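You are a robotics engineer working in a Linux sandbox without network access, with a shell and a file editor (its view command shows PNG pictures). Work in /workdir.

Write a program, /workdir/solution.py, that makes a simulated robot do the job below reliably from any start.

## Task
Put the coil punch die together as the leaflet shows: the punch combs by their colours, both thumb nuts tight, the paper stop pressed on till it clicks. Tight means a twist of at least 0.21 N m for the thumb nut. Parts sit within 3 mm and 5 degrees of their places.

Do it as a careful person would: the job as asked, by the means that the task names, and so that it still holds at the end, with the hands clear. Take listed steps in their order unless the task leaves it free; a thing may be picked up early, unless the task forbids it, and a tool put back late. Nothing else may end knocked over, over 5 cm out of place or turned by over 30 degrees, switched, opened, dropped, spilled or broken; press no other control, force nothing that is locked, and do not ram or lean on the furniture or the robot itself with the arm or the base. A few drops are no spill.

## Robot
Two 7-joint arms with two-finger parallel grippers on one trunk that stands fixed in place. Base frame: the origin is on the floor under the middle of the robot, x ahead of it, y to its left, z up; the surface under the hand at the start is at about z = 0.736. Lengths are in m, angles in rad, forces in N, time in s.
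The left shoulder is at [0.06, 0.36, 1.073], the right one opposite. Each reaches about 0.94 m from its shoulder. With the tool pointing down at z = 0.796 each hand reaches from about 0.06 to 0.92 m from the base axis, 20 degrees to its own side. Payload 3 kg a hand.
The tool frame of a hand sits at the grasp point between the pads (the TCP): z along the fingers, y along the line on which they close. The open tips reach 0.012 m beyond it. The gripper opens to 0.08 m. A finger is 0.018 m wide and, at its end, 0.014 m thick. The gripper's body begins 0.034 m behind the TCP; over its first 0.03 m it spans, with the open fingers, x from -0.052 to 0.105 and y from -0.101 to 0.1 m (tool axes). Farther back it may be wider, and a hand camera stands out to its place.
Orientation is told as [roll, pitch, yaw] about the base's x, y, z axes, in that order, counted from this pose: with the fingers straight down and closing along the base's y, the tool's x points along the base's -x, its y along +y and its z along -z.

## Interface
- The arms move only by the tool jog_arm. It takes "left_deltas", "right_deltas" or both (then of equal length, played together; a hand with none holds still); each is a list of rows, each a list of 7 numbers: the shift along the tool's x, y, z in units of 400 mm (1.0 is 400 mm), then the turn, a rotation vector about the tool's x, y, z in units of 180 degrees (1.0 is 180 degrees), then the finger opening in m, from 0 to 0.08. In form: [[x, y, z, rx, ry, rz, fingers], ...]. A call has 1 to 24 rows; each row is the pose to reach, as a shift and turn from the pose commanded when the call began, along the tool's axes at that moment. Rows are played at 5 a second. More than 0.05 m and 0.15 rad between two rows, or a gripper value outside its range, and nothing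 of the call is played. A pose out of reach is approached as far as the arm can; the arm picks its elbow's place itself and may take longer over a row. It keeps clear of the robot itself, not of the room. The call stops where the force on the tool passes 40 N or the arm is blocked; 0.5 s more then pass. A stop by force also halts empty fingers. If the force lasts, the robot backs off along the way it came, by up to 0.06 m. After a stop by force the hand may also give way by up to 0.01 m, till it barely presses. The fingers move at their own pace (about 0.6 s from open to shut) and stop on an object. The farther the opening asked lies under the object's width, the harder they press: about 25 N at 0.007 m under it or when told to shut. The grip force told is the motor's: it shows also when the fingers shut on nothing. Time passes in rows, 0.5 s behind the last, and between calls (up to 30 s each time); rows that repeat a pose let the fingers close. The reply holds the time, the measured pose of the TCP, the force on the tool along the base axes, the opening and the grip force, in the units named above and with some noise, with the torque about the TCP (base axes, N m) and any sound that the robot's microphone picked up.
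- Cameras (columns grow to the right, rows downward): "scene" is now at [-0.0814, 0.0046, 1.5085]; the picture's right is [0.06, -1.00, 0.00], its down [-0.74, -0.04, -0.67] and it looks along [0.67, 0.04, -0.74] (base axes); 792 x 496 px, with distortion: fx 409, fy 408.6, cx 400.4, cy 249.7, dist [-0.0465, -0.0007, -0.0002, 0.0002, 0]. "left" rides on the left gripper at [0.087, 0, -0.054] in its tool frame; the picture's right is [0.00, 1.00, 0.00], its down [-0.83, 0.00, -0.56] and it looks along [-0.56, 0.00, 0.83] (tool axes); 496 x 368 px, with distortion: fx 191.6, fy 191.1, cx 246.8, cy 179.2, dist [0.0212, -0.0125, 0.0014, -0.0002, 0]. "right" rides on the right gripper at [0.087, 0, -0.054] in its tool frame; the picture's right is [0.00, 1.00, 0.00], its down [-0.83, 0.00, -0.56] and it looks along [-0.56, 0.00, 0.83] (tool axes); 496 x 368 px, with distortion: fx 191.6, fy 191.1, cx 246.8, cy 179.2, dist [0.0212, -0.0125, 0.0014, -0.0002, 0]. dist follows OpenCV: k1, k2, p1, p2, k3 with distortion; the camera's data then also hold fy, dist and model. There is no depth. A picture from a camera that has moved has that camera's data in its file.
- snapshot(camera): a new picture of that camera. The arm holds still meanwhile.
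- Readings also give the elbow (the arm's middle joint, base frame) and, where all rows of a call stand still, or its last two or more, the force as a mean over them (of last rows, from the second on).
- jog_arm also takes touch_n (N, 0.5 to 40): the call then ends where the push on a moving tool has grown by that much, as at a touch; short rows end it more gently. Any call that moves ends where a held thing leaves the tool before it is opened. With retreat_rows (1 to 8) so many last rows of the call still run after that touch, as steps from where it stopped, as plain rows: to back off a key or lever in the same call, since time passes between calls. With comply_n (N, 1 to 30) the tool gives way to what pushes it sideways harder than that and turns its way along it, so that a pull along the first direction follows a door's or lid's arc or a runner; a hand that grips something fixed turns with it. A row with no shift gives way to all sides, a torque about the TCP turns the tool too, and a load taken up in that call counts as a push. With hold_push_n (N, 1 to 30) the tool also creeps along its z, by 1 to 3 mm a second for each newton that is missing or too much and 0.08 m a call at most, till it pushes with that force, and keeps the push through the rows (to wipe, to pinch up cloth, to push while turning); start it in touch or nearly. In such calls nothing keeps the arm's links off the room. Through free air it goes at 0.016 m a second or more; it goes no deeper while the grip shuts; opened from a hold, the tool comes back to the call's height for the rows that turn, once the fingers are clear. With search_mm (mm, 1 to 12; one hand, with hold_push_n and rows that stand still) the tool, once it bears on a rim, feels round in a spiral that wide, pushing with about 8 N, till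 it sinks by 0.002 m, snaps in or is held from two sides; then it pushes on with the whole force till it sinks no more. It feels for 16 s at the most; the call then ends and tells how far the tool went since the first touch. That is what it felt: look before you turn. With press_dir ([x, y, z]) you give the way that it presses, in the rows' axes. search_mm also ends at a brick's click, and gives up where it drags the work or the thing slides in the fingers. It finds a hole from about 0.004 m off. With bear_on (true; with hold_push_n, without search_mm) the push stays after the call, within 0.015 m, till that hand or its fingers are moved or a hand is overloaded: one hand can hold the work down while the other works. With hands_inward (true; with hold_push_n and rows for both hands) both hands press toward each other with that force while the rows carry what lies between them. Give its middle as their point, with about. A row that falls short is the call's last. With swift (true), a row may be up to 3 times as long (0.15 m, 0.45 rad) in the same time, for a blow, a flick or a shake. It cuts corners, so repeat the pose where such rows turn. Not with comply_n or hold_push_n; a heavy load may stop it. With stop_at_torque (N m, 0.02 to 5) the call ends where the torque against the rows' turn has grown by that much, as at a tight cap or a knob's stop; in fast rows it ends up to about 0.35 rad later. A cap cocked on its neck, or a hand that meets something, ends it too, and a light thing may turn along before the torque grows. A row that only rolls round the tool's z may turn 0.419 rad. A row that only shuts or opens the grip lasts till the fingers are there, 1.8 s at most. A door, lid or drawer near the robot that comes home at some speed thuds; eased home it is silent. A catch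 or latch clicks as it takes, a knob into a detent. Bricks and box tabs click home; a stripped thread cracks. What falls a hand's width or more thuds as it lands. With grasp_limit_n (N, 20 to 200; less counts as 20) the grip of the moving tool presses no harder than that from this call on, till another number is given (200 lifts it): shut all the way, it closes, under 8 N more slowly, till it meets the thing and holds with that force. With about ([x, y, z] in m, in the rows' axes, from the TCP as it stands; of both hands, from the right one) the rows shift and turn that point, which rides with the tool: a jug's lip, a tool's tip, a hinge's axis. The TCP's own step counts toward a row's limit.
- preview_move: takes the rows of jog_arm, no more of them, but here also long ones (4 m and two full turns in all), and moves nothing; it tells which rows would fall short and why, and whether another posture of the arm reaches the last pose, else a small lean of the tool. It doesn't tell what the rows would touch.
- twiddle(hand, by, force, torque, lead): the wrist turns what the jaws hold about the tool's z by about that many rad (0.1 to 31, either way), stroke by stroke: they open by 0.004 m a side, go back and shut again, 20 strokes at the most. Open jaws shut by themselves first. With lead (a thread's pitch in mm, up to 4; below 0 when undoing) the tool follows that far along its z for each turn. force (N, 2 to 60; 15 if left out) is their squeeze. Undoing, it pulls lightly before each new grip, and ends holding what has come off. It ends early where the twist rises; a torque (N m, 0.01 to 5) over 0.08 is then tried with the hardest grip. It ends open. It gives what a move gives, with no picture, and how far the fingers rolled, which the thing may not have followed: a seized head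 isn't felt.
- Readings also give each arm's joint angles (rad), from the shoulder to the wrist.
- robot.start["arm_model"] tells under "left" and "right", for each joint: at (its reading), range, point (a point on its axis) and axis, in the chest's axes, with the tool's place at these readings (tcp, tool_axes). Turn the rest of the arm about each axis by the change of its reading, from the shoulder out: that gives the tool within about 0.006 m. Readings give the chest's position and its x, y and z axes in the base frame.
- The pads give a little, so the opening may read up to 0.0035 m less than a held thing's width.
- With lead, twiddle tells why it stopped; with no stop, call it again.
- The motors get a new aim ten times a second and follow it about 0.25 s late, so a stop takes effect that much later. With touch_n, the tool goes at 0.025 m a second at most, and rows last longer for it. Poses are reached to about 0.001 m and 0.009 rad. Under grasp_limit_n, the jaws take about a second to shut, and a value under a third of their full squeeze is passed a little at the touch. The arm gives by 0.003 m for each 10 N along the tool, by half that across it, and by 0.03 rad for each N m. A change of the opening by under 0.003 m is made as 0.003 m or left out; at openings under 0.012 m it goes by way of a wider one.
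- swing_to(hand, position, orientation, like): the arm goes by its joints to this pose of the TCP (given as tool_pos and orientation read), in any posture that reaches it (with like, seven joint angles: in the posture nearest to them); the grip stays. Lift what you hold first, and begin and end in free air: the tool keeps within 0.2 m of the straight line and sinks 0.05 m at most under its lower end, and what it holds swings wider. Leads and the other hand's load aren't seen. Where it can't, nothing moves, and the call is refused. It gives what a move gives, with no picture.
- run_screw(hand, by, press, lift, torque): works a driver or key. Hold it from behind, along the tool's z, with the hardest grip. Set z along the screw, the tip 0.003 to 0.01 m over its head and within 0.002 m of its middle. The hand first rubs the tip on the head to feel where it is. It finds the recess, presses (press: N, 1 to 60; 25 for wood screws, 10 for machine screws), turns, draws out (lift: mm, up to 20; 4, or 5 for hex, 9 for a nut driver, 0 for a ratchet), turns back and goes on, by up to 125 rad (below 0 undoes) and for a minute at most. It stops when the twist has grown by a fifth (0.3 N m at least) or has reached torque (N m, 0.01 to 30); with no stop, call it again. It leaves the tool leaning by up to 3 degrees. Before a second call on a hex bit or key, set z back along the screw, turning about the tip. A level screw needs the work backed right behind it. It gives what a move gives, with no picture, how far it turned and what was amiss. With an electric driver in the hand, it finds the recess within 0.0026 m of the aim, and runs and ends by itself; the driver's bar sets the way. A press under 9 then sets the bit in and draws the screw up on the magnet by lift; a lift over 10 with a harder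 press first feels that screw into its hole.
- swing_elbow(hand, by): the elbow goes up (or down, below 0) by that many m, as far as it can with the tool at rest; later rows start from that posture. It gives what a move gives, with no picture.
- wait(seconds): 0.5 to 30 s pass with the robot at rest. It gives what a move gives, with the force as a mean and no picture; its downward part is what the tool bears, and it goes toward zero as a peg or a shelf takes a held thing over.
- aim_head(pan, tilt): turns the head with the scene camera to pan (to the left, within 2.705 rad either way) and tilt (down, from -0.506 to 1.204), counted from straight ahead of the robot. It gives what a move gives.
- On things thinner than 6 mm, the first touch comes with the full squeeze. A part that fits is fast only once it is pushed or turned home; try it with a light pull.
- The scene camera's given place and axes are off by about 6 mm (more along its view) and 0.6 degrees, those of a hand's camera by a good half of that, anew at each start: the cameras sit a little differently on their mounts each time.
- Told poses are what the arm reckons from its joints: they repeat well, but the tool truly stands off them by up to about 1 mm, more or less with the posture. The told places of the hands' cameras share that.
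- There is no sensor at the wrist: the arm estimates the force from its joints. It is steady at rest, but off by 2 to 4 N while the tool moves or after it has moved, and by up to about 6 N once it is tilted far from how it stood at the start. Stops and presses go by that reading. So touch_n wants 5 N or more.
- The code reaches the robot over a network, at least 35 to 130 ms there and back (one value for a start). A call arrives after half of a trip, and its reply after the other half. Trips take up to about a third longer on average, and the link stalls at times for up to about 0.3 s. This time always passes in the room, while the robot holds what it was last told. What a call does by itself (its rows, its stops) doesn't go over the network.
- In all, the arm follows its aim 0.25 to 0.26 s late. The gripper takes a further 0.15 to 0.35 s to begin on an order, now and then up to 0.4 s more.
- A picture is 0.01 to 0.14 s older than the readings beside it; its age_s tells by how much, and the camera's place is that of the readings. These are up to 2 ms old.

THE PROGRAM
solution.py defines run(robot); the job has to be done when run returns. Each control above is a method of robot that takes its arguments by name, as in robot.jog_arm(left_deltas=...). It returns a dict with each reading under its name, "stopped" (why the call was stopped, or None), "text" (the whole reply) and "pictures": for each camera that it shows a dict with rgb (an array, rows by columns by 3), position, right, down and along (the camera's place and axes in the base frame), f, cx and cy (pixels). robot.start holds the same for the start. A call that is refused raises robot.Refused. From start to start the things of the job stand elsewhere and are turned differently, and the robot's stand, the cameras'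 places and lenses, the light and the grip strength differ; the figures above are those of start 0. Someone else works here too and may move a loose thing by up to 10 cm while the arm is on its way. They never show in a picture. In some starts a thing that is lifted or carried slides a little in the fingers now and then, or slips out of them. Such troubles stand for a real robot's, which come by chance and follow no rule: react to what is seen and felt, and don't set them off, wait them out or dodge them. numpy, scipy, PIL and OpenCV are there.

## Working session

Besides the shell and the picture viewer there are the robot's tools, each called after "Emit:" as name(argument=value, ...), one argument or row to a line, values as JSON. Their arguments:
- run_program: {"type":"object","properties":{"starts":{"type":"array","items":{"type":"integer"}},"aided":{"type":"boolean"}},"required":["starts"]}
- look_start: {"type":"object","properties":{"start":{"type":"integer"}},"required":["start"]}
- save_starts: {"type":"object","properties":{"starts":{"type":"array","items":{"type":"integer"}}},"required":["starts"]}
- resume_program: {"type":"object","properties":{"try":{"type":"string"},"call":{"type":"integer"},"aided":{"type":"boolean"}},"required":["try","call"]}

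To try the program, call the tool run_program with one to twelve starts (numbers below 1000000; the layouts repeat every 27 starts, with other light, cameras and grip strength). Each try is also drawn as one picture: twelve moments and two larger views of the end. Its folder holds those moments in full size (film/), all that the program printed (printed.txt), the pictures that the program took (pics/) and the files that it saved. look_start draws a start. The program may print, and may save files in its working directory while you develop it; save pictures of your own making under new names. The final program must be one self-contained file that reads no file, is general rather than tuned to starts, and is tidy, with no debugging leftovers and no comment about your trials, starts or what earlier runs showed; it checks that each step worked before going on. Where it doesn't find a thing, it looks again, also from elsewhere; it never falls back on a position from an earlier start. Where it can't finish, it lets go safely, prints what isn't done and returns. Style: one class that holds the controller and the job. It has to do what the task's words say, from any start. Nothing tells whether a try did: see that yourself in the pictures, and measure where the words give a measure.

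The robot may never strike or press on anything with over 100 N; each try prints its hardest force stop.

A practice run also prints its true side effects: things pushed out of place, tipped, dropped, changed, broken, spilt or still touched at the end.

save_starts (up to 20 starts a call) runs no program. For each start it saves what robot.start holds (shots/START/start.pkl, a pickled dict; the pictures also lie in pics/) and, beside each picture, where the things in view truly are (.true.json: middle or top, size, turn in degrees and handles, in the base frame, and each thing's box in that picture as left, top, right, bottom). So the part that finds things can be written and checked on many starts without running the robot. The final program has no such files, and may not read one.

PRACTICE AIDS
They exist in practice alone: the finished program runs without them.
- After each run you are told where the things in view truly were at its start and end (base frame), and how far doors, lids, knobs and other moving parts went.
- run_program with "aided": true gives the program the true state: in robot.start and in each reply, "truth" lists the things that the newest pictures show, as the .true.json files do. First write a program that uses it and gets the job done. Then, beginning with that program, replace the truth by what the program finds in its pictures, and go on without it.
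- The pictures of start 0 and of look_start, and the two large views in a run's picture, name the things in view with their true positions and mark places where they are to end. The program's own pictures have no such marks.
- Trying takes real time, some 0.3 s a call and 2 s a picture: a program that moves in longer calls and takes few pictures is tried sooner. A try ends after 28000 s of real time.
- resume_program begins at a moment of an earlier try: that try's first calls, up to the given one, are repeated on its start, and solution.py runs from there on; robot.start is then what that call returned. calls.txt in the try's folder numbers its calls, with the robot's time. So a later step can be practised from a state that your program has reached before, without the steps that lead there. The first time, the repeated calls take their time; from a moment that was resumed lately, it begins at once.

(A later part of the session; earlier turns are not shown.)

Emit:
run_program(
  starts=[324,325,326,327,328,329,330,331],
)

```text
start 324: the program ran to its end; ended at 1886 s after 1025 calls; force stops 0; side effects: none; picture: runs/041_start324/film.png
truly, at the start (base frame, m): die shoe middle [0.639, -0.027, 0.792], turned -2.0 degrees; chip pan middle [0.654, 0.091, 0.745], turned -29.0 degrees; die plate middle [0.565, 0.336, 0.763], turned -96.0 degrees; guide plate middle [0.489, 0.344, 0.747], turned -84.0 degrees; top bar middle [0.702, 0.175, 0.742], turned 168.0 degrees; punch comb middle [0.635, -0.146, 0.754], turned -36.0 degrees; punch comb middle [0.665, -0.241, 0.772], turned -96.0 degrees; punch comb middle [0.584, -0.342, 0.755], turned 29.0 degrees; punch comb middle [0.61, -0.279, 0.754], turned -175.0 degrees; punch comb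 middle [0.635, -0.184, 0.754], turned 97.0 degrees; spacer ring middle [0.565, -0.135, 0.749], turned -84.0 degrees; pillar sleeve middle [0.506, -0.21, 0.756], turned 66.0 degrees; spacer ring middle [0.568, -0.212, 0.749], turned -96.0 degrees; pillar sleeve middle [0.792, -0.329, 0.746], turned 1.0 degrees; thumb nut middle [0.561, -0.259, 0.755], turned -78.0 degrees; thumb nut middle [0.495, -0.292, 0.755], turned -155.0 degrees
truly, at the end (base frame, m): die shoe middle [0.639, -0.027, 0.792], turned -2.0 degrees; die plate middle [0.639, -0.015, 0.777], turned -2.0 degrees; guide plate middle [0.639, -0.015, 0.793], turned -2.0 degrees; top bar middle [0.639, -0.015, 0.826], turned 178.0 degrees; pillar sleeve middle [0.554, -0.011, 0.81], turned 82.0 degrees; thumb nut middle [0.554, -0.011, 0.841], turned -31.0 degrees; thumb nut middle [0.724, -0.018, 0.841], turned -177.0 degrees; paper stop middle [0.565, -0.055, 0.772], turned -106.0 degrees; binding disc middle [0.624, 0.628, 0.762], turned -96.0 degrees; binding disc middle [0.628, 0.674, 0.762], turned -96.0 degrees; binding disc middle [0.633, 0.719, 0.762], turned -96.0 degrees
Setback with the comb: the fingers met something
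Setback with the comb: the part has slipped out of the jaws
The thumb nut stood a twist of 0.25 N m.
The thumb nut stood a twist of 0.32 N m.
The die is put together.

start 325: the program ran to its end; ended at 1742 s after 952 calls; force stops 0; side effects: none; picture: runs/041_start325/film.png
truly, at the start (base frame, m): die shoe middle [0.724, 0.126, 0.787], turned 152.0 degrees; chip pan middle [0.555, 0.134, 0.739], turned -97.0 degrees; die plate middle [0.556, 0.395, 0.757], turned -83.0 degrees; guide plate middle [0.635, 0.405, 0.758], turned -83.0 degrees; top bar middle [0.715, 0.414, 0.758], turned -83.0 degrees; punch comb middle [0.733, -0.029, 0.748], turned 72.0 degrees; punch comb middle [0.816, -0.15, 0.748], turned 176.0 degrees; punch comb middle [0.75, -0.299, 0.753], turned 16.0 degrees; punch comb middle [0.784, -0.195, 0.767], turned -83.0 degrees; punch comb middle [0.772, -0.099, 0.768], turned -83.0 degrees; spacer ring middle [0.642, -0.069, 0.743], turned -84.0 degrees; pillar sleeve middle [0.823, -0.088, 0.741], turned 130.0 degrees; spacer ring middle [0.604, -0.13, 0.749], turned -95.0 degrees; pillar sleeve middle [0.539, -0.106, 0.741], turned -34.0 degrees; thumb nut middle [0.677, -0.238, 0.749], turned 175.0 degrees; thumb nut middle [0.703, -0.327, 0.739], turned -139.0 degrees
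truly, at the end (base frame, m): die shoe middle [0.723, 0.126, 0.787], turned 152.0 degrees; chip pan middle [0.718, 0.115, 0.755], turned 152.0 degrees; die plate middle [0.717, 0.116, 0.771], turned -28.0 degrees; guide plate middle [0.717, 0.115, 0.788], turned -28.0 degrees; top bar middle [0.717, 0.115, 0.821], turned -28.0 degrees; thumb nut middle [0.793, 0.075, 0.836], turned 154.0 degrees; thumb nut middle [0.643, 0.156, 0.836], turned -114.0 degrees; paper stop middle [0.802, 0.119, 0.766], turned 87.0 degrees; binding disc middle [0.55, 0.692, 0.756], turned -83.0 degrees; binding disc middle [0.544, 0.738, 0.756], turned -83.0 degrees; binding disc middle [0.538, 0.784, 0.756], turned -83.0 degrees; binding disc middle [0.533, 0.829, 0.756], turned -83.0 degrees; binding disc middle [0.626, 0.725, 0.756], turned -83.0 degrees
The thumb nut stood a twist of 0.35 N m.
The thumb nut stood a twist of 0.48 N m.
The die is put together.

start 326: the program ran to its end; ended at 2074 s after 1080 calls; force stops 0; side effects: none; picture: runs/041_start326/film.png
truly, at the start (base frame, m): die shoe middle [0.74, 0.168, 0.794], turned -124.0 degrees; chip pan middle [0.576, 0.197, 0.746], turned 109.0 degrees; die plate middle [0.618, 0.435, 0.764], turned -83.0 degrees; guide plate middle [0.696, 0.449, 0.765], turned -81.0 degrees; top bar middle [0.777, 0.454, 0.765], turned -83.0 degrees; punch comb middle [0.861, 0.009, 0.755], turned -38.0 degrees; punch comb middle [0.803, -0.077, 0.755], turned 28.0 degrees; punch comb middle [0.821, -0.196, 0.755], turned -177.0 degrees; punch comb middle [0.693, -0.071, 0.755], turned 93.0 degrees; punch comb middle [0.87, -0.078, 0.755], turned 117.0 degrees; spacer ring middle [0.748, -0.022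, 0.76], turned -83.0 degrees; pillar sleeve middle [0.687, 0.033, 0.748], turned 12.0 degrees; spacer ring middle [0.75, -0.131, 0.75], turned -77.0 degrees; pillar sleeve middle [0.572, 0.057, 0.748], turned 163.0 degrees; thumb nut middle [0.684, -0.172, 0.756], turned -120.0 degrees; thumb nut middle [0.744, -0.229, 0.756], turned 166.0 degrees
truly, at the end (base frame, m): die shoe middle [0.74, 0.168, 0.794], turned -124.0 degrees; chip pan middle [0.75, 0.162, 0.762], turned 56.0 degrees; die plate middle [0.749, 0.161, 0.778], turned -124.0 degrees; guide plate middle [0.75, 0.162, 0.795], turned -124.0 degrees; top bar middle [0.75, 0.162, 0.828], turned -124.0 degrees; thumb nut middle [0.702, 0.091, 0.843], turned -111.0 degrees; thumb nut middle [0.797, 0.232, 0.843], turned -164.0 degrees; paper stop middle [0.755, 0.245, 0.773], turned 116.0 degrees; binding disc middle [0.613, 0.733, 0.763], turned -83.0 degrees; binding disc middle [0.607, 0.778, 0.763], turned -83.0 degrees
The thumb nut stood a twist of 0.29 N m.
The thumb nut stood a twist of 0.31 N m.
The die is put together.

start 327: the program ran to its end; ended at 1641 s after 910 calls; force stops 0; side effects: none; picture: runs/041_start327/film.png
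truly, at the start (base frame, m): die shoe middle [0.581, 0.055, 0.794], turned 164.0 degrees; chip pan middle [0.45, 0.273, 0.746], turned 68.0 degrees; die plate middle [0.558, 0.37, 0.764], turned -90.0 degrees; guide plate middle [0.706, 0.389, 0.753], turned -179.0 degrees; top bar middle [0.796, 0.213, 0.743], turned 95.0 degrees; punch comb middle [0.773, -0.032, 0.758], turned -84.0 degrees; punch comb middle [0.776, -0.239, 0.755], turned -154.0 degrees; punch comb middle [0.809, -0.338, 0.76], turned -77.0 degrees; punch comb middle [0.819, -0.252, 0.759], turned -18.0 degrees; punch comb middle [0.782, -0.162, 0.758], turned -79.0 degrees; spacer ring middle [0.602, -0.117, 0.75], turned -113.0 degrees; pillar sleeve middle [0.657, 0.194, 0.748], turned 32.0 degrees; spacer ring middle [0.644, -0.202, 0.75], turned -82.0 degrees; pillar sleeve middle [0.712, -0.339, 0.748], turned 137.0 degrees; thumb nut middle [0.593, -0.17, 0.756], turned -151.0 degrees; thumb nut middle [0.659, -0.315, 0.756], turned 90.0 degrees
truly, at the end (base frame, m): die shoe middle [0.581, 0.055, 0.794], turned 164.0 degrees; die plate middle [0.577, 0.044, 0.778], turned -16.0 degrees; guide plate middle [0.577, 0.044, 0.795], turned 164.0 degrees; top bar middle [0.578, 0.044, 0.828], turned -16.0 degrees; pillar sleeve middle [0.496, 0.068, 0.811], turned -180.0 degrees; thumb nut middle [0.496, 0.068, 0.843], turned -118.0 degrees; thumb nut middle [0.659, 0.02, 0.843], turned 62.0 degrees; paper stop middle [0.659, 0.065, 0.773], turned -109.0 degrees; binding disc middle [0.566, 0.662, 0.763], turned -87.0 degrees; binding disc middle [0.564, 0.708, 0.763], turned -87.0 degrees; binding disc middle [0.562, 0.754, 0.763], turned -87.0 degrees; binding disc middle [0.56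, 0.8, 0.763], turned -87.0 degrees; binding disc middle [0.645, 0.689, 0.763], turned -87.0 degrees
The thumb nut stood a twist of 0.49 N m.
The thumb nut stood a twist of 0.38 N m.
The die is put together.

start 328: the program ran to its end; ended at 1442 s after 787 calls; force stops 0; side effects: none; picture: runs/041_start328/film.png
truly, at the start (base frame, m): die shoe middle [0.6, 0.181, 0.794], turned 99.0 degrees; chip pan middle [0.728, 0.233, 0.747], turned 110.0 degrees; die plate middle [0.557, 0.431, 0.765], turned -89.0 degrees; guide plate middle [0.467, 0.275, 0.744], turned -100.0 degrees; top bar middle [0.724, 0.409, 0.754], turned 178.0 degrees; punch comb middle [0.789, -0.019, 0.758], turned 124.0 degrees; punch comb middle [0.681, -0.15, 0.756], turned -18.0 degrees; punch comb middle [0.792, -0.2, 0.76], turned -53.0 degrees; punch comb middle [0.718, -0.181, 0.774], turned -89.0 degrees; punch comb middle [0.78, -0.134, 0.758], turned 104.0 degrees; spacer ring middle [0.657, -0.045, 0.751], turned -102.0 degrees; pillar sleeve middle [0.501, 0.128, 0.748], turned -50.0 degrees; spacer ring middle [0.582, -0.137, 0.751], turned -86.0 degrees; pillar sleeve middle [0.5, 0.064, 0.748], turned -167.0 degrees; thumb nut middle [0.573, -0.088, 0.757], turned -13.0 degrees; thumb nut middle [0.653, -0.212, 0.757], turned -148.0 degrees
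truly, at the end (base frame, m): die shoe middle [0.6, 0.181, 0.794], turned 99.0 degrees; chip pan middle [0.589, 0.179, 0.763], turned 99.0 degrees; die plate middle [0.588, 0.179, 0.779], turned -81.0 degrees; guide plate middle [0.588, 0.179, 0.796], turned -81.0 degrees; top bar middle [0.588, 0.179, 0.828], turned 99.0 degrees; punch comb middle [0.581, 0.228, 0.801], turned 99.0 degrees; thumb nut middle [0.575, 0.263, 0.843], turned 10.0 degrees; thumb nut middle [0.601, 0.095, 0.843], turned -143.0 degrees; paper stop middle [0.641, 0.114, 0.774], turned 23.0 degrees; binding disc middle [0.584, 0.727, 0.764], turned -89.0 degrees; binding disc middle [0.584, 0.773, 0.764], turned -89.0 degrees
Setback with the ring: the part is not where it was
The thumb nut stood a twist of 0.48 N m.
The thumb nut stood a twist of 0.52 N m.
The die is put together.

start 329: the program ran to its end; ended at 1900 s after 1044 calls; force stops 0; side effects: none; picture: runs/041_start329/film.png
truly, at the start (base frame, m): die shoe middle [0.725, 0.005, 0.797], turned 95.0 degrees; chip pan middle [0.595, 0.017, 0.749], turned 99.0 degrees; die plate middle [0.61, 0.298, 0.767], turned -90.0 degrees; guide plate middle [0.52, 0.23, 0.746], turned -97.0 degrees; top bar middle [0.828, 0.356, 0.754], turned -116.0 degrees; punch comb middle [0.817, -0.191, 0.761], turned -178.0 degrees; punch comb middle [0.825, -0.286, 0.762], turned 83.0 degrees; punch comb middle [0.788, -0.411, 0.753], turned -95.0 degrees; punch comb middle [0.763, -0.316, 0.777], turned -90.0 degrees; punch comb middle [0.733, -0.23, 0.758], turned -12.0 degrees; spacer ring middle [0.617, -0.202, 0.753], turned -113.0 degrees; pillar sleeve middle [0.482, -0.111, 0.751], turned -25.0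 degrees; spacer ring middle [0.683, -0.172, 0.763], turned -88.0 degrees; pillar sleeve middle [0.498, -0.272, 0.751], turned -107.0 degrees; thumb nut middle [0.669, -0.288, 0.759], turned 134.0 degrees; thumb nut middle [0.605, -0.32, 0.759], turned -154.0 degrees
truly, at the end (base frame, m): die shoe middle [0.725, 0.005, 0.797], turned 95.0 degrees; chip pan middle [0.713, 0.005, 0.765], turned 95.0 degrees; die plate middle [0.713, 0.004, 0.781], turned -85.0 degrees; guide plate middle [0.713, 0.005, 0.798], turned -85.0 degrees; top bar middle [0.713, 0.005, 0.831], turned -85.0 degrees; punch comb middle [0.718, -0.045, 0.804], turned -85.0 degrees; punch comb middle [0.716, -0.02, 0.803], turned 95.0 degrees; punch comb middle [0.713, 0.005, 0.802], turned 95.0 degrees; punch comb middle [0.711, 0.029, 0.803], turned -85.0 degrees; punch comb middle [0.709, 0.054, 0.804], turned 96.0 degrees; spacer ring middle [0.705, 0.089, 0.789], turned -77.0 degrees; pillar sleeve middle [0.705, 0.089, 0.815], turned 7.0 degrees; spacer ring middle [0.721, -0.08, 0.789], turned -112.0 degrees; pillar sleeve middle [0.721, -0.081, 0.815], turned -105.0 degrees; thumb nut middle [0.705, 0.089, 0.846], turned 83.0 degrees; thumb nut middle [0.721, -0.081, 0.846], turned 178.0 degrees
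Setback with the plate: the part has slipped out of the jaws
Setback with the comb: the jaws did not close on the part
The thumb nut stood a twist of 0.57 N m.
The thumb nut stood a twist of 0.44 N m.
Setback with the stop: the part cannot be put there as it is held
The die is put together.

start 330: the program ran to its end; ended at 1417 s after 818 calls; force stops 0; side effects: none; picture: runs/041_start330/film.png
truly, at the start (base frame, m): die shoe middle [0.779, -0.048, 0.805], turned -9.0 degrees; chip pan middle [0.588, 0.077, 0.758], turned 104.0 degrees; die plate middle [0.706, 0.26, 0.776], turned -95.0 degrees; guide plate middle [0.817, 0.254, 0.777], turned -96.0 degrees; top bar middle [0.933, 0.314, 0.76], turned -88.0 degrees; punch comb middle [0.868, -0.183, 0.769], turned 135.0 degrees; punch comb middle [0.833, -0.322, 0.767], turned 177.0 degrees; punch comb middle [0.833, -0.388, 0.767], turned -67.0 degrees; punch comb middle [0.875, -0.373, 0.77], turned 51.0 degrees; punch comb middle [0.758, -0.288, 0.767], turned 73.0 degrees; spacer ring middle [0.736, -0.213, 0.772], turned -95.0 degrees; pillar sleeve middle [0.659, -0.455, 0.76], turned -6.0 degrees; spacer ring middle [0.7, -0.319, 0.762], turned -78.0 degrees; pillar sleeve middle [0.635, -0.206, 0.769], turned 27.0 degrees; thumb nut middle [0.682, -0.252, 0.768], turned -96.0 degrees; thumb nut middle [0.754, -0.396, 0.768], turned -137.0 degrees
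truly, at the end (base frame, m): die shoe middle [0.687, -0.046, 0.805], turned 7.0 degrees; die plate middle [0.685, -0.034, 0.79], turned -173.0 degrees; guide plate middle [0.685, -0.033, 0.807], turned 7.0 degrees; top bar middle [0.958, 0.263, 0.755], turned -88.0 degrees; punch comb middle [0.734, -0.027, 0.812], turned -173.0 degrees; punch comb middle [0.71, -0.03, 0.811], turned -173.0 degrees; punch comb middle [0.685, -0.033, 0.81], turned -173.0 degrees; punch comb middle [0.661, -0.036, 0.811], turned 7.0 degrees; punch comb middle [0.636, -0.039, 0.812], turned 7.0 degrees; pillar sleeve middle [0.769, -0.023, 0.823], turned 67.0 degrees; pillar sleeve middle [0.602, -0.045, 0.823], turned 22.0 degrees; thumb nut middle [0.682, -0.252, 0.768], turned -96.0 degrees; thumb nut middle [0.754, -0.396, 0.768], turned -137.0 degrees; paper stop middle [0.755, -0.343, 0.779], turned -72.0 degrees
Setback with the plate: the part is not where it was
Setback with the plate: no hand can take hold of the part
Setback with the plate: no hand can take hold of the part
Setback with the plate: no hand can take hold of the part
Setback with the plate: no hand can take hold of the part
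Setback with the plate: no hand can take hold of the part
Setback with the plate: no hand can take hold of the part
Setback with the plate: no hand can take hold of the part
Setback with the plate: no hand can take hold of the part
Setback with the plate: no hand can take hold of the part
Setback with the plate: no hand can take hold of the part
Not done: top bar, thumb nut, thumb nut, paper stop

start 331: the program ran to its end; ended at 1812 s after 931 calls; force stops 0; side effects: none; picture: runs/041_start331/film.png
truly, at the start (base frame, m): die shoe middle [0.607, 0.066, 0.805], turned -172.0 degrees; chip pan middle [0.793, 0.091, 0.757], turned 79.0 degrees; die plate middle [0.625, 0.308, 0.775], turned -93.0 degrees; guide plate middle [0.703, 0.335, 0.776], turned -94.0 degrees; top bar middle [0.785, 0.299, 0.776], turned -93.0 degrees; punch comb middle [0.8, -0.193, 0.769], turned 76.0 degrees; punch comb middle [0.838, -0.3, 0.77], turned 163.0 degrees; punch comb middle [0.693, -0.415, 0.771], turned -124.0 degrees; punch comb middle [0.845, -0.344, 0.77], turned -170.0 degrees; punch comb middle [0.804, -0.252, 0.769], turned 129.0 degrees; spacer ring middle [0.629, -0.171, 0.761], turned -87.0 degrees; pillar sleeve middle [0.486, -0.071, 0.759], turned -42.0 degrees; spacer ring middle [0.699, -0.203, 0.761], turned -80.0 degrees; pillar sleeve middle [0.793, -0.125, 0.759], turned -113.0 degrees; thumb nut middle [0.612, -0.259, 0.767], turned -70.0 degrees; thumb nut middle [0.589, -0.314, 0.767], turned 7.0 degrees
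truly, at the end (base frame, m): die shoe middle [0.607, 0.066, 0.805], turned -172.0 degrees; chip pan middle [0.609, 0.054, 0.773], turned 8.0 degrees; die plate middle [0.609, 0.054, 0.789], turned 8.0 degrees; guide plate middle [0.609, 0.054, 0.806], turned 8.0 degrees; top bar middle [0.609, 0.054, 0.839], turned -172.0 degrees; punch comb middle [0.658, 0.061, 0.811], turned 8.0 degrees; punch comb middle [0.584, 0.051, 0.81], turned -172.0 degrees; punch comb middle [0.609, 0.054, 0.809], turned 8.0 degrees; punch comb middle [0.633, 0.058, 0.81], turned 8.0 degrees; punch comb middle [0.56, 0.047, 0.811], turned 8.0 degrees; spacer ring middle [0.693, 0.067, 0.797], turned -19.0 degrees; pillar sleeve middle [0.525, 0.042, 0.822], turned -107.0 degrees; spacer ring middle [0.525, 0.042, 0.797], turned -28.0 degrees; pillar sleeve middle [0.693, 0.066, 0.822], turned -134.0 degrees; thumb nut middle [0.525, 0.042, 0.854], turned -82.0 degrees; thumb nut middle [0.693, 0.066, 0.854], turned -3.0 degrees
Setback with the comb: the part has slipped out of the jaws
The thumb nut stood a twist of 0.63 N m.
The thumb nut stood a twist of 0.71 N m.
The die is put together.
```

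View /workdir/runs/041_start330/film.png

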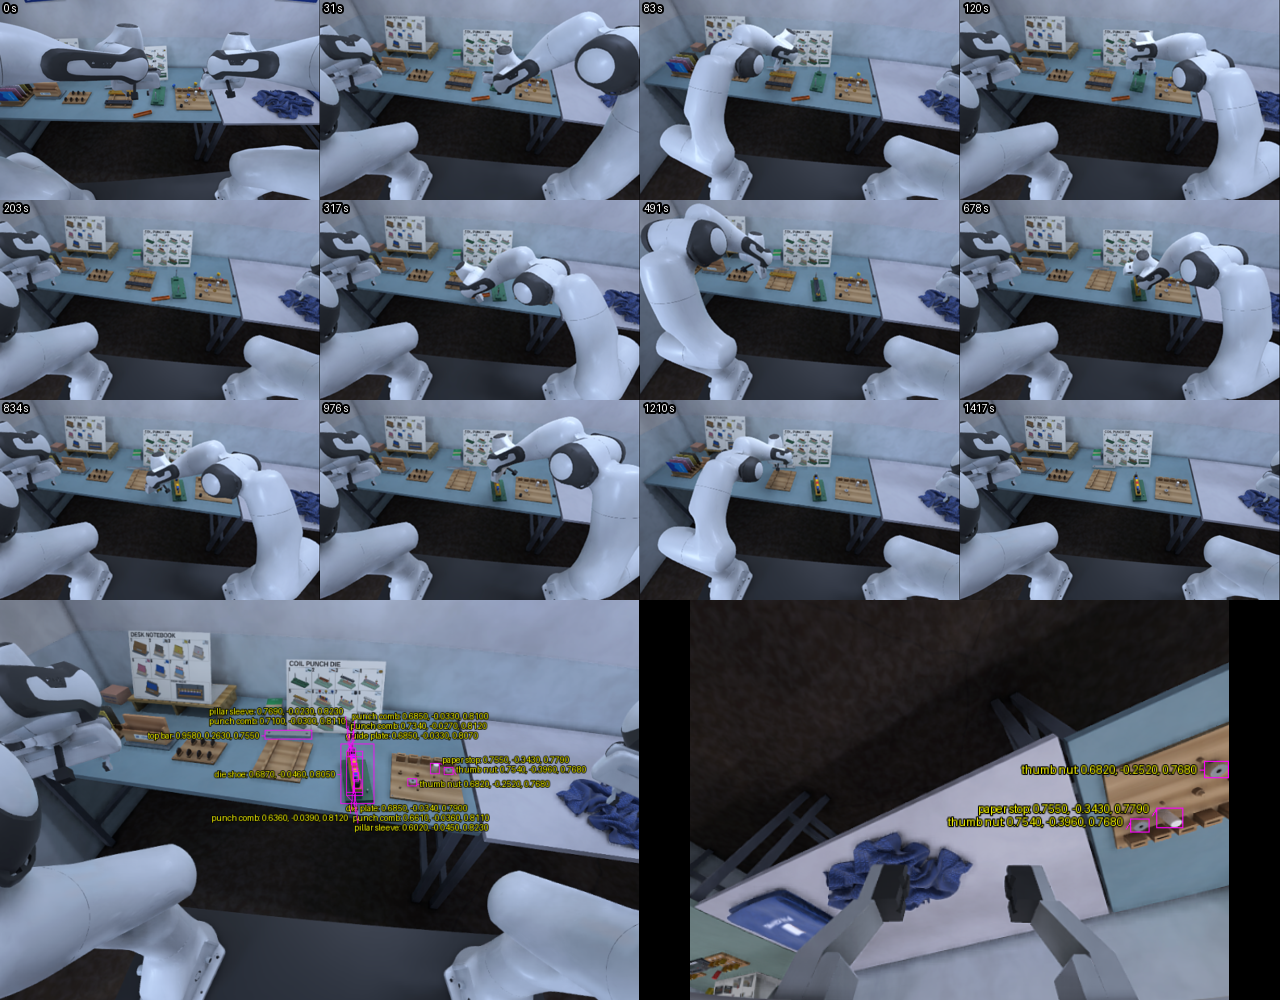

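```bash
cd /workdir; ls runs/041_start330; tail -130 runs/041_start330/calls.txt | cut -c1-170
```

```text
calls.txt
film
film.png
pics
printed.txt
solution.py
689 1075.4 s snapshot
690 1076.8 s swing_to
691 1078.2 s swing_to
692 1079.3 s swing_to
693 1080.5 s swing_to
694 1081.6 s swing_to
695 1082.8 s swing_to
696 1083.7 s jog_arm
697 1084.8 s wait
698 1084.8 s snapshot
699 1086.0 s jog_arm
700 1089.1 s jog_arm
701 1093.5 s jog_arm
702 1094.9 s jog_arm
703 1096.6 s jog_arm
704 1097.7 s wait
705 1097.8 s snapshot
706 1099.5 s jog_arm
707 1101.3 s swing_to
708 1103.0 s swing_to
709 1105.4 s swing_to
710 1106.9 s swing_to
711 1108.5 s swing_to
712 1110.6 s swing_to
713 1111.6 s wait
714 1111.7 s snapshot
715 1114.3 s swing_to
716 1115.4 s wait
717 1115.5 s snapshot
718 1117.2 s swing_to
719 1118.2 s wait
720 1118.3 s snapshot
721 1146.9 s swing_to
722 1149.6 s swing_to
723 1150.7 s wait
724 1150.7 s snapshot
725 1153.2 s swing_to
726 1155.4 s swing_to
727 1156.5 s wait
728 1156.5 s snapshot
729 1159.2 s swing_to
730 1160.3 s wait
731 1160.4 s snapshot
732 1162.1 s swing_to
733 1163.1 s wait
734 1163.2 s snapshot
735 1183.8 s swing_to
736 1184.8 s wait
737 1184.9 s snapshot
738 1186.7 s swing_to
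739 1187.7 s wait
740 1187.8 s snapshot
741 1190.4 s swing_to
742 1191.5 s wait
743 1191.5 s snapshot
744 1209.6 s swing_to
745 1210.7 s wait
746 1210.7 s snapshot
747 1212.5 s swing_to
748 1213.5 s wait
749 1213.6 s snapshot
750 1216.5 s swing_to
751 1217.5 s wait
752 1217.6 s snapshot
753 1235.2 s swing_to
754 1236.3 s wait
755 1236.3 s snapshot
756 1238.1 s swing_to
757 1239.1 s wait
758 1239.2 s snapshot
759 1241.8 s swing_to
760 1242.9 s wait
761 1242.9 s snapshot
762 1261.1 s swing_to
763 1262.2 s wait
764 1262.2 s snapshot
765 1264.0 s swing_to
766 1265.0 s wait
767 1265.1 s snapshot
768 1267.7 s swing_to
769 1268.8 s wait
770 1268.8 s snapshot
771 1285.5 s swing_to
772 1286.5 s wait
773 1286.6 s snapshot
774 1288.3 s swing_to
775 1289.4 s wait
776 1289.4 s snapshot
777 1292.0 s swing_to
778 1293.1 s wait
779 1293.2 s snapshot
780 1310.6 s swing_to
781 1311.6 s wait
782 1311.7 s snapshot
783 1313.4 s swing_to
784 1314.5 s wait
785 1314.5 s snapshot
786 1317.2 s swing_to
787 1318.2 s wait
788 1318.3 s snapshot
789 1336.0 s swing_to
790 1337.1 s wait
791 1337.1 s snapshot
792 1338.9 s swing_to
793 1339.9 s wait
794 1340.0 s snapshot
795 1342.6 s swing_to
796 1343.7 s wait
797 1343.7 s snapshot
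798 1361.9 s swing_to
799 1362.9 s wait
800 1363.0 s snapshot
801 1364.7 s swing_to
802 1365.8 s wait
803 1365.9 s snapshot
804 1368.5 s swing_to
805 1369.5 s wait
806 1369.6 s snapshot
807 1387.6 s swing_to
808 1388.6 s wait
809 1388.7 s snapshot
810 1390.4 s swing_to
811 1391.5 s wait
812 1391.5 s snapshot
813 1394.2 s swing_to
814 1395.2 s wait
815 1395.3 s snapshot
816 1413.7 s swing_to
817 1415.5 s swing_to
818 1417.2 s swing_to
```

```bash
cd /workdir && cat src/plan.py
```

```text
# ---------------------------------------------------------------- planning: holds, postures and paths

PAD_MIDDLE, PAD_HALF = 3 * MM, 9 * MM
PLATE_ENDS = (-68 * MM, 68 * MM)
REVERSIBLE = ('ring', 'sleeve')
PAD_CORNERS = np.vstack([corners(s) for s in finger_solids(0.02)[::3]])


def ground_of(things, table, clutter=(), clutter_height=0.055):
    """What the arms must keep clear of: height maps by their sideways margin in mm, and the tall solids."""
    solids = solids_of(things)
    heights = height_map(solids, table)
    for outline in clutter:
        cv2.fillPoly(heights, [np.stack(cells_of(outline)[::-1], -1)], table + clutter_height)
    tall = [corners(s)[:, 2].max() > table + 0.06 for s in solids]
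    return Record(table=table, tall=solids[tall], heights=heights, maps={r: widened(heights, r) for r in (1, 4, 14)})


def room(heights, poses, points):
    """For each pose, how far the lowest of the points that ride on it lies above the map."""
    gaps, points = np.empty(len(poses), np.float32), np.float32(points)
    chunk = 300000 // len(points)
    for k in range(0, len(poses), chunk):
        T = np.float32(poses[k:k + chunk])
        P = points @ T[:, :3, :3].transpose(0, 2, 1) + T[:, None, :3, 3]
        gaps[k:k + chunk] = (P[..., 2] - heights[cells_of(P)]).min(1)
    return gaps


def headroom(ground, T, points):
    """How far the points that ride on the pose lie above all that stands near them."""
    return room(ground.maps[14], np.array([frame(4 * MM * way) @ T for way in spokes(4, 0.5)]), points).min()


def raised(T, height):
    return frame(Z * height) @ T


def levelled(form, T):
    """The same pose of a round thing, spun about its own axis so that its y is level."""
    across = np.cross(Z, T[:3, 2])
    if not form.solids[0, 15] or norm(across) < 0.02:
        return T
    return frame(T[:3, 3], np.c_[np.cross(unit(across), T[:3, 2]), unit(across), T[:3, 2]])


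def symmetries(form):
    """The turns that leave a shape as it is."""
    count = 24 if form.solids[0, 15] else 2
    flips = (0, np.pi) if form.kind in REVERSIBLE else (0,)
    return np.array([turn(Z, k * 2 * np.pi / count) @ turn(Y, flip) for flip in flips for k in range(count)])


def lies_at(thing, home, aside, above):
    """Whether a thing stands straight at its home, or so far beside and above it at the most."""
    miss = inv(home) @ thing.T
    upright = abs(miss[2, 2]) if thing.form.kind in REVERSIBLE else miss[2, 2]
    in_line = 1 if thing.form.solids[0, 15] else abs(miss[0, 0])
    slack = 0.07 if miss[2, 3] < 2 * MM else 0.25
    return norm(miss[:2, 3]) < aside and -2.5 * MM < miss[2, 3] < above and min(upright, in_line) > np.cos(slack)


def stands_on_edge(thing):
    return thing.form.kind == 'plate' and abs(thing.T[2, 1]) > 0.7


def faces_of(form):
    """Where the jaws can close on a shape: a frame whose y is the closing line, the width, the half sizes of the
    face that the pads meet (along x and z), and a penalty."""
    body = form.solids[0]
    half, middle = body[12:15], frame(body[9:12])
    faces = [(middle, 2 * half[1], 0 if body[15] else half[0], half[2], 0)]
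    if form.kind == 'comb':
        top, tip, across = half[2], form.hull[:, 2].min(), turn(Z, np.pi / 2)
        faces += [(across, 2 * half[0], half[1], half[2], 0.4),
                  (frame(Z * (tip - top) / 2) @ across, 21.5 * MM, 0, (-tip - top) / 2, 3)]
        faces += [(frame(Z * (top + tip) / 2) @ turn(X, a) @ turn(Y, np.pi / 2), top - tip, 0, 4 * MM, 2)
                  for a in (-np.pi / 2, np.pi / 2)]
    return faces + [(turn(X, k * np.pi / 2), 2 * half[1 + k % 2], half[0], half[2 - k % 2], 0.5)
                    for k in {'pan': (1, 2, 3), 'plate': (1, 3)}.get(form.kind, ())]


def holds_of(form):
    """The ways to hold a shape: tool poses in its axes, the widths held, how poor each is, and its family."""
    long, rows = form.radius > 0.05, []
    leans = np.arange(-60, 61, 5) if long else np.arange(*(-100, 101) if form.kind in REVERSIBLE else (-180, 180), 10)
    for family, (face, lean) in enumerate(itertools.product(faces_of(form), np.radians(leans))):
        origin, width, half_u, half_w, penalty = face
        spots = np.stack(np.meshgrid(np.arange(-half_u, half_u + 1e-6, MM), 0, np.arange(MM / 2 - half_w, half_w, MM)),
                         -1).reshape(-1, 3)
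        tool = turn(Y, lean) @ DOWN
        for u, w in itertools.product(np.arange(-3, 4) * (6 if long else 3) * MM,
                                      np.arange(half_w + 5.5 * MM, -half_w - 5 * MM, -1.5 * MM)):
            if np.array([u, 0, w]) @ tool[:3, 2] > 3 * MM:
                continue
            touch = np.clip((PAD_HALF - np.abs((spots - [u, 0, w]) @ tool[:3, :3]).max(1)) / (3 * MM), 0, 1)
            extent = np.sqrt(touch.sum()) if half_u else touch.sum() * (3 if form is RING else 1)
            pose = origin @ frame([u, 0, w]) @ tool @ frame(-PAD_MIDDLE * Z)
            if extent > 4.5 and distance(form.solids, apply(pose, BODY_POINTS[::5])).min() > 6 * MM:
                lopsided = abs(touch @ spots[:, 0]) / touch.sum()
                rows.append((pose, width, penalty + 8 / extent + (2 * lopsided + abs(u)) / (30 * MM), family))
    return hold_set(rows)


def hold_set(rows):
    """Holds from rows of pose, width, cost and family. The holds of a family share one posture of the arm."""
    return Record(**dict(zip(('poses', 'widths', 'costs', 'families'), map(np.array, zip(*rows)))))


def sliding_holds(form):
    """Holds anywhere along a long part, good for sliding it but not for lifting it."""
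    half, rows = form.solids[0, 12:15], []
    for family, (u, lean) in enumerate(itertools.product(np.linspace(-1, 1, 13) * (half[0] - 8 * MM),
                                                         np.radians(np.arange(-45, 46, 15)))):
        tip = 12 * MM * np.cos(lean) + PAD_HALF * abs(np.sin(lean))
        rows += [(frame([u, 0, half[2] + tip - depth]) @ turn(Y, lean) @ DOWN, 2 * half[1],
                  abs(lean) + 10 * abs(u) + 8 * MM / depth, family) for depth in np.array([5, 7, 9]) * MM]
    return hold_set(rows)


TOWING_HOLD = hold_set([(frame(86 * MM * Z) @ DOWN, 10 * MM, 0, 0)])
TURNING_HOLD = hold_set([(frame(8 * MM * Z) @ DOWN, 38 * MM, 0, 0)])
PRESSING_HOLDS = hold_set([(turn(Y, lean) @ DOWN @ frame([np.sign(lean) * 8 * MM, 0, -12 * MM]), 0, 2 * abs(lean), k)
                           for k, lean in enumerate(np.radians(np.arange(-50, 51, 10)))])


def resting_poses(form):
    """The poses in which a part can be let go on a level surface at the origin, each with a penalty.

    Short of lying on its side, a part falls the rest of the way; that helps to turn one over that stands on its head.
    The pan is turned over by way of standing it on an end. A plate on its edge is tilted till it topples.
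    """
    if form.radius > 0.05:
        turns = [(turn(Z, k * np.pi / 8), 0) for k in range(8)]
        turns += [(turn(Z, k * np.pi / 4) @ turn(Y, np.pi / 2), 2) for k in range(8) if form.kind == 'pan']
        turns += [(turn(Z, k * np.pi / 4) @ turn(X, 1.1), 2) for k in range(8) if form.kind == 'plate']
    else:
        tilts = {'comb': [(X, 90, 0.3), (Y, 90, 0.3), (X, 110, 2.5)], 'nut': [(X, 90, 1), (X, 102, 2.5)], 'ring': []}
        turns = [(np.eye(4), 0)] * (form.kind != 'comb')
        turns += [(turn(Z, k * np.pi / 4) @ turn(axis, np.radians(tilt)), penalty)
                  for axis, tilt, penalty in tilts.get(form.kind, [(X, 90, 1)]) for k in range(8)]
    return [(raised(T, -apply(T, form.hull)[:, 2].min()), penalty) for T, penalty in turns]


def free_spots(ground, bare, region, shoulders):
    """Points of the bare table with the most room round them and within easy reach, the best first."""
    def clearance(height):
        lower = np.uint8(ground.heights < ground.table + height)
        return MM * cv2.distanceTransform(lower, cv2.DIST_L2, 5)[cells_of(bare)]

    reach = norm(bare[:, None] - shoulders[:, :2])
    worth = (3 * np.minimum(clearance(2 * MM), 0.05) + np.minimum(clearance(0.03), 0.12)
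             + np.minimum(clearance(0.06), 0.2) + 4 * np.minimum(within(region, bare), 0.08)
             - 2 * np.maximum(reach.max(1) - 0.7, 0) - 2 * np.maximum(0.45 - reach.min(1), 0))
    worth[(clearance(2 * MM) < 0.03) | (within(region, bare) < 0.04)] = -np.inf
    while np.isfinite(worth.max()):
        spot = bare[worth.argmax()]
        yield np.r_[spot, ground.table]
        worth[norm(bare - spot) < 0.12] = -np.inf


def towed(T, point, shift):
    """The poses that a heavy flat thing passes through while a point of it is pulled along by the shift."""
    if not point.any():
        return np.array([frame(share * shift) @ T for share in np.linspace(0, 1, 11)])
    poses = [T]
    for step in [shift / 10] * 10:
        arm = poses[-1][:3, :3] @ (point * [1, 1, 0])
        spin = np.cross(arm, step) / (arm @ arm + 0.08 ** 2)
        poses.append(nudged(poses[-1], np.r_[step - np.cross(spin, arm), spin]))
    return np.array(poses)


def postures(arm, ground, poses, start=None, care=1.0):
    """The easiest posture for each tool pose that keeps the links clear, and its cost (infinite without one)."""
    q, cost = np.zeros((len(poses), 7)), np.full(len(poses), np.inf)
    wrists = poses[:, :3, 3] - 0.207 * poses[:, :3, 2]
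    near = np.flatnonzero(norm(wrists - arm.points[1]) < 0.83)
    seeds = [(0, 0), (0.8, -1.2), (-0.8, 1.2)]
    for seed in ([] if start is None else [start]) + [EASY_JOINTS + [0, 0, a, 0, b, 0, 0] for a, b in seeds]:
        if not len(near):
            break
        rows = np.tile(seed, (len(near), 1))
        if seed is not start:
            rest = forward(arm, rows[:1])[0][0, :3, :3].T @ poses[near, :3, :3]
            roll = seed[6] + np.arctan2(rest[:, 1, 0] - rest[:, 0, 1], rest[:, 0, 0] + rest[:, 1, 1])
            rows[:, 6] = np.clip((roll + np.pi) % (2 * np.pi) - np.pi, arm.low[6], arm.high[6])
        found, reached = inverse(arm, poses[near], rows)
        costs = np.where(reached & (link_room(arm, ground, found) > 0.025 * (care - 1)), unease(arm, found), np.inf)
        better = costs < cost[near]
        q[near[better]], cost[near[better]] = found[better], costs[better]
        near = near[cost[near] > 0.8]
    return q, cost


def link_room(arm, ground, q):
    """How far the arm's links stay from the table, from tall things and from the robot's trunk."""
    balls = link_balls(arm, q)
    tall = distance(np.vstack([ground.tall, TRUNK]), balls.reshape(-1, 3)).min(0).reshape(len(q), -1)
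    return (np.minimum(balls[..., 2] - ground.table - 0.03, tall - 0.01) - LINK_RADII).min(1)


def hand_costs(ground, poses, widths, spare, drop, care):
    """How cramped the hand is at each pose (infinite where it can't be), and by how much it must stay higher.

    The fingers need room to open by spare; a thing may be let go up to drop above its place.
    """
    cost, lift, berth = np.full(len(poses), np.inf), np.zeros(len(poses)), 4 if care == 1 else 1
    pointing = (poses[:, 2, 2] < 0.3 - 0.1 * care) & (np.abs(poses[:, 2, 1]) < 0.6 - 0.1 * care)
    for width in np.unique(widths):
        left = np.flatnonzero(pointing & (widths == width))
        opened = finger_points(width + spare)
        tips = PAD_CORNERS + np.sign(PAD_CORNERS[:, 1:2]) * Y * (width - 0.02) / 2
        for margin, points, gap in ((1, tips, 0.8), (berth, BODY_POINTS[::9], 3), (1, finger_points(width), 0.8),
                                    (1, opened, 0.8), (berth, BODY_POINTS, 3)):
            lift[left] = np.maximum(lift[left], care * gap * MM - room(ground.maps[margin], poses[left], points))
            left = left[lift[left] <= drop]
        near_fingers = room(ground.maps[4], poses[left], opened[::2]) + lift[left] < 0
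        near_body = room(ground.maps[14], poses[left], BODY_POINTS[::4]) + lift[left] < 8 * MM
        cost[left] = (0.5 * near_fingers + 0.3 * near_body + 0.7 * lift[left] / (drop + MM)
                      + 0.5 * (1 + poses[left, 2, 2]) + 2 * np.abs(poses[left, 2, 1]))
    return cost, lift


def hold_options(hands, ground, form, holds, T, spare, drop=0.0, care=1.0):
    """For each hand and each hold of a thing at pose T: the cost, the tool's pose and the arm's posture."""
    poses = (levelled(form, T) @ symmetries(form))[:, None] @ holds.poses
    count = poses.shape[:2]
    cramped, lift = (a.reshape(count) for a in hand_costs(ground, poses.reshape(-1, 4, 4),
                                                          np.tile(holds.widths, count[0]), spare, drop, care))
    poses[..., 2, 3] += lift
    turns, which = np.nonzero(np.isfinite(cramped))
    _, first, group = np.unique(turns * 1000 + holds.families[which], return_index=True, return_inverse=True)
    free, options = poses[turns, which], {}
    for hand in hands:
        q, awkward = postures(hand.arm, ground, free[first], care=care)
        wrists = (forward(hand.arm, q)[1][:, 5] - free[first, :3, 3])[group] + free[:, :3, 3]
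        awkward = np.where(norm(wrists - hand.arm.points[1]) < ARM_SPAN, awkward[group], np.inf)
        cost, rows = np.full(count, np.inf), np.zeros(count + (7,))
        cost[turns, which], rows[turns, which] = cramped[turns, which] + 0.35 * awkward, q[group]
        best = cost.argmin(0), np.arange(count[1])
        options[hand.name] = Record(costs=cost[best], poses=poses[best], postures=rows[best], lifts=lift[best])
    return options


def best_transfer(hands, holds, source, target):
    """The cheapest way for one hand to take a thing at the source and leave it at the target, or None."""
    totals = np.array([holds.costs + source[h.name].costs + target[h.name].costs for h in hands])
    i, k = np.unravel_index(totals.argmin(), totals.shape)
    if not np.isfinite(totals[i, k]):
        return None
    start, end = source[hands[i].name], target[hands[i].name]
    return Record(hand=hands[i], cost=totals[i, k], width=holds.widths[k], hold=holds.poses[k], take=start.poses[k],
                  take_posture=start.postures[k], leave=end.poses[k], leave_posture=end.postures[k], drop=end.lifts[k])


def best_slide(hands, ground, holds, source, shift):
    """The cheapest of the holds at the source with which the hand can also move by the shift, or None."""
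    ends = {}
    for hand in hands:
        start = source[hand.name]
        cramped = [hand_costs(ground, frame(share * shift) @ start.poses, holds.widths, 4 * MM, 0, 0.2)[0]
                   for share in np.arange(1, 9) / 8]
        q, reached = inverse(hand.arm, frame(shift) @ start.poses, start.postures, 0)
        ends[hand.name] = Record(costs=np.where(reached, np.max(cramped, 0), np.inf), poses=frame(shift) @ start.poses,
                                 postures=q, lifts=start.lifts)
    return best_transfer(hands, holds, source, ends)


def slides_freely(ground, region, skin, poses):
    """Whether a thing's skin can pass through the poses without running into another or nearing the table's edge."""
    gaps, inside = room(ground.heights, poses, skin), [within(region, apply(T, skin)).min() for T in poses[[0, -1]]]
    return gaps.min() > min(gaps[0], 0) - 1.5 * MM and inside[1] > min(inside[0], 0.01) - MM


def slide_paths(ground, region, thing):
    """The ways to slide a thing, as straight legs: single legs first, then pairs; short before long.

    In its last leg a plate may be pulled by an end; its other end then swings round behind it.
    """
    form, ways = thing.form, apply(turn(Z, np.arctan2(thing.T[1, 0], thing.T[0, 0])), spokes(12))
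    pulls = [(0, way) for way in ways]
    if form.kind == 'plate':
        pulls += [(end, way) for end in PLATE_ENDS for way in ways if -0.9 < np.sign(end) * way @ ways[0] < 0.1]
    skin, tips = surface_points(form.solids[:1], 5 * MM), np.outer((-1, 1), form.radius * X)
    paths, ends = [[]], [apply(thing.T, tips)]
    for _ in range(2):
        longer = []
        for path in paths:
            start = settled(ground, form, path[-1].poses[-1]) if path else thing.T
            for end, way in pulls:
                for length in (0.015, 0.025, 0.04, 0.06, 0.085, 0.115, 0.145, 0.175)[4 if end else 0:]:
                    poses = towed(start, end * X, length * way)
                    if not slides_freely(ground, region, skin[skin[:, 0] * np.sign(end) > -0.05], poses):
                        break
                    longer.append(path + [Record(end=end, way=way, length=length, poses=poses)])
        paths = [path for path in longer if not path[-1].end]
        for path in sorted(longer, key=lambda legs: sum(leg.length for leg in legs)):
            reached = apply(path[-1].poses[-1], tips)
            if len(path) == 1 or norm(ends - reached).max(1).min() > 0.025:
                ends.append(reached)
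                yield path


def settled(ground, form, T):
    """The pose in which a thing comes to lie that is left at the pose T: flat, if only the table is under it."""
    up = max((*T[:3, :3].T, *-T[:3, :3].T), key=lambda axis: axis[2])
    flat = frame(T[:3, 3], Rotation.align_vectors([Z], [up])[0].as_matrix() @ T[:3, :3])
    flat = raised(flat, ground.table - apply(flat, form.hull)[:, 2].min())
    return flat if room(ground.heights, flat[None], surface_points(form.solids[:1], 5 * MM))[0] > -MM else T


def pose_of(station):
    return station.base.T @ station.T if station.base else station.T


def tool_pose(yaw, pitch):
    return turn(Z, yaw) @ turn(Y, pitch) @ DOWN


def near_posture(arm, T, q):
    """The posture next to q that reaches the pose, or None."""
    found, reached = inverse(arm, T[None], q[None], 0)
    return found[0] if reached[0] else None


def straightened(arm, a, b):
    """Postures in short steps from a to b along which the tool keeps to a straight line as far as it can."""
    ends = forward(arm, np.array([a, b]))[0][:, :3, 3]
    count = int(max(np.abs(b - a)[:6].max() / 0.7, abs(b[6] - a[6]) / 1.6, norm(ends[1] - ends[0]) / 0.35)) + 1
    shares = np.arange(1, count + 1)[:, None] / count
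    q = a + shares * (b - a)
    poses = forward(arm, q)[0]
    poses[:, :3, 3] = ends[0] + shares * (ends[1] - ends[0])
    found, reached = inverse(arm, poses, q, 0)
    return list(np.where((reached & (np.abs(found - q).max(1) < 0.6))[:, None], found, q))


def route(arm, ground, points, start, goal, region=None):
    """Postures that lead from start to goal with the links and the points on the tool clear, or None.

    With a region given, the tool stays over it.
    """
    def detours(q):
        T = forward(arm, q[None])[0][0]
        inward = unit((arm.points[1] - T[:3, 3]) * [1, 1, 0])
        found = [near_posture(arm, frame(up * Z + back * inward) @ T, q) for up, back in (
            (0.04, 0), (0.09, 0), (0.15, 0), (0.05, 0.08), (0.12, 0.15), (0.22, 0.1), (0.25, 0.25))]
        return [q] + [f for f in found if f is not None]

    def leg(a, b):
        if a is b:
            return []
        stops = straightened(arm, a, b)
        q = np.vstack([np.linspace(c, d, 25)[1:] for c, d in zip([a] + stops, stops)])
        poses = forward(arm, np.vstack([q, start, goal]))[0]
        if region is not None:
            inside = within(region, poses[:, :3, 3])
            if inside.min() < min(*inside[-2:], 0.13) - 0.02:
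                return None
        gaps = room(ground.maps[14], poses[:-2], points)
        needed = np.minimum(np.linspace(0, 40 * MM, len(q)), np.linspace(40 * MM, 0, len(q))).clip(None, 12 * MM)
        return stops if (gaps > needed).all() and link_room(arm, ground, q[3:-3]).min() > -0.01 else None

    direct = leg(start, goal)
    if direct is not None:
        return direct
    outs = [(q, stops) for q in detours(start) for stops in [leg(start, q)] if stops is not None]
    ins = [(q, stops) for q in detours(goal) for stops in [leg(q, goal)] if stops is not None]
    for i, j in sorted(itertools.product(range(len(outs)), range(len(ins))), key=lambda ij: (max(ij), sum(ij))):
        middle = leg(outs[i][0], ins[j][0])
        if middle is not None:
            return outs[i][1] + middle + ins[j][1]
    return None


def kept_low(arm, ground, points, start, stops):
    """The same way in shorter steps, each let down as far as it stays clear, so that a load cannot fall far."""
    def is_clear(*postures):
        q = np.vstack([np.linspace(a, b, 20) for a, b in zip(postures, postures[1:])])[3:-3]
        return room(ground.maps[14], forward(arm, q)[0], points).min() > 15 * MM and link_room(arm, ground, q).min() > 0

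    path = [start]
    for stop in stops:
        ends = forward(arm, np.array([path[-1], stop]))[0][:, :2, 3]
        path += list(np.linspace(path[-1], stop, int(norm(ends[1] - ends[0]) / 0.08) + 2)[1:])
    for step, k in itertools.product((0.03, 0.03, 0.03, 0.02, 0.02, 0.01, 0.01), range(1, len(path) - 1)):
        T = raised(forward(arm, path[k][None])[0][0], -step)
        lower = near_posture(arm, T, path[k]) if T[2, 3] > ground.table + 0.06 else None
        if lower is not None and is_clear(path[k - 1], lower, path[k + 1]):
            path[k] = lower
    return path[1:]


def viewpoints(hand, ground, solids, point, distances):
    """The tool poses from which a hand's camera has the point in plain view, with their postures and costs."""
    poses, costs = [], []
    for (k, away), yaw, pitch in itertools.product(enumerate(distances), np.arange(12) * np.pi / 6, (-0.25, 0.1, 0.45)):
        camera = tool_pose(yaw, pitch) @ LENS @ turn(X, -0.2)
        camera[:3, 3] = point - away * camera[:3, 2]
        if not hidden(solids, point[None] + 4 * MM * Z, camera[:3, 3])[0]:
            poses.append(camera @ turn(X, 0.2) @ inv(LENS))
            costs.append(0.5 * k)
    poses, costs = np.reshape(poses, (-1, 4, 4)), np.array(costs)
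    free = room(ground.maps[14], poses, np.vstack([BODY_POINTS[::2], finger_points(0.08)[::3]])) > 25 * MM
    q, awkward = postures(hand.arm, ground, poses[free])
    return [Record(hand=hand, T=T, q=row, cost=cost, way=unit(apply(T, LENS[:3, 3]) - point))
            for T, row, cost in zip(poses[free], q, costs[free] + 0.3 * awkward) if np.isfinite(cost)]
```

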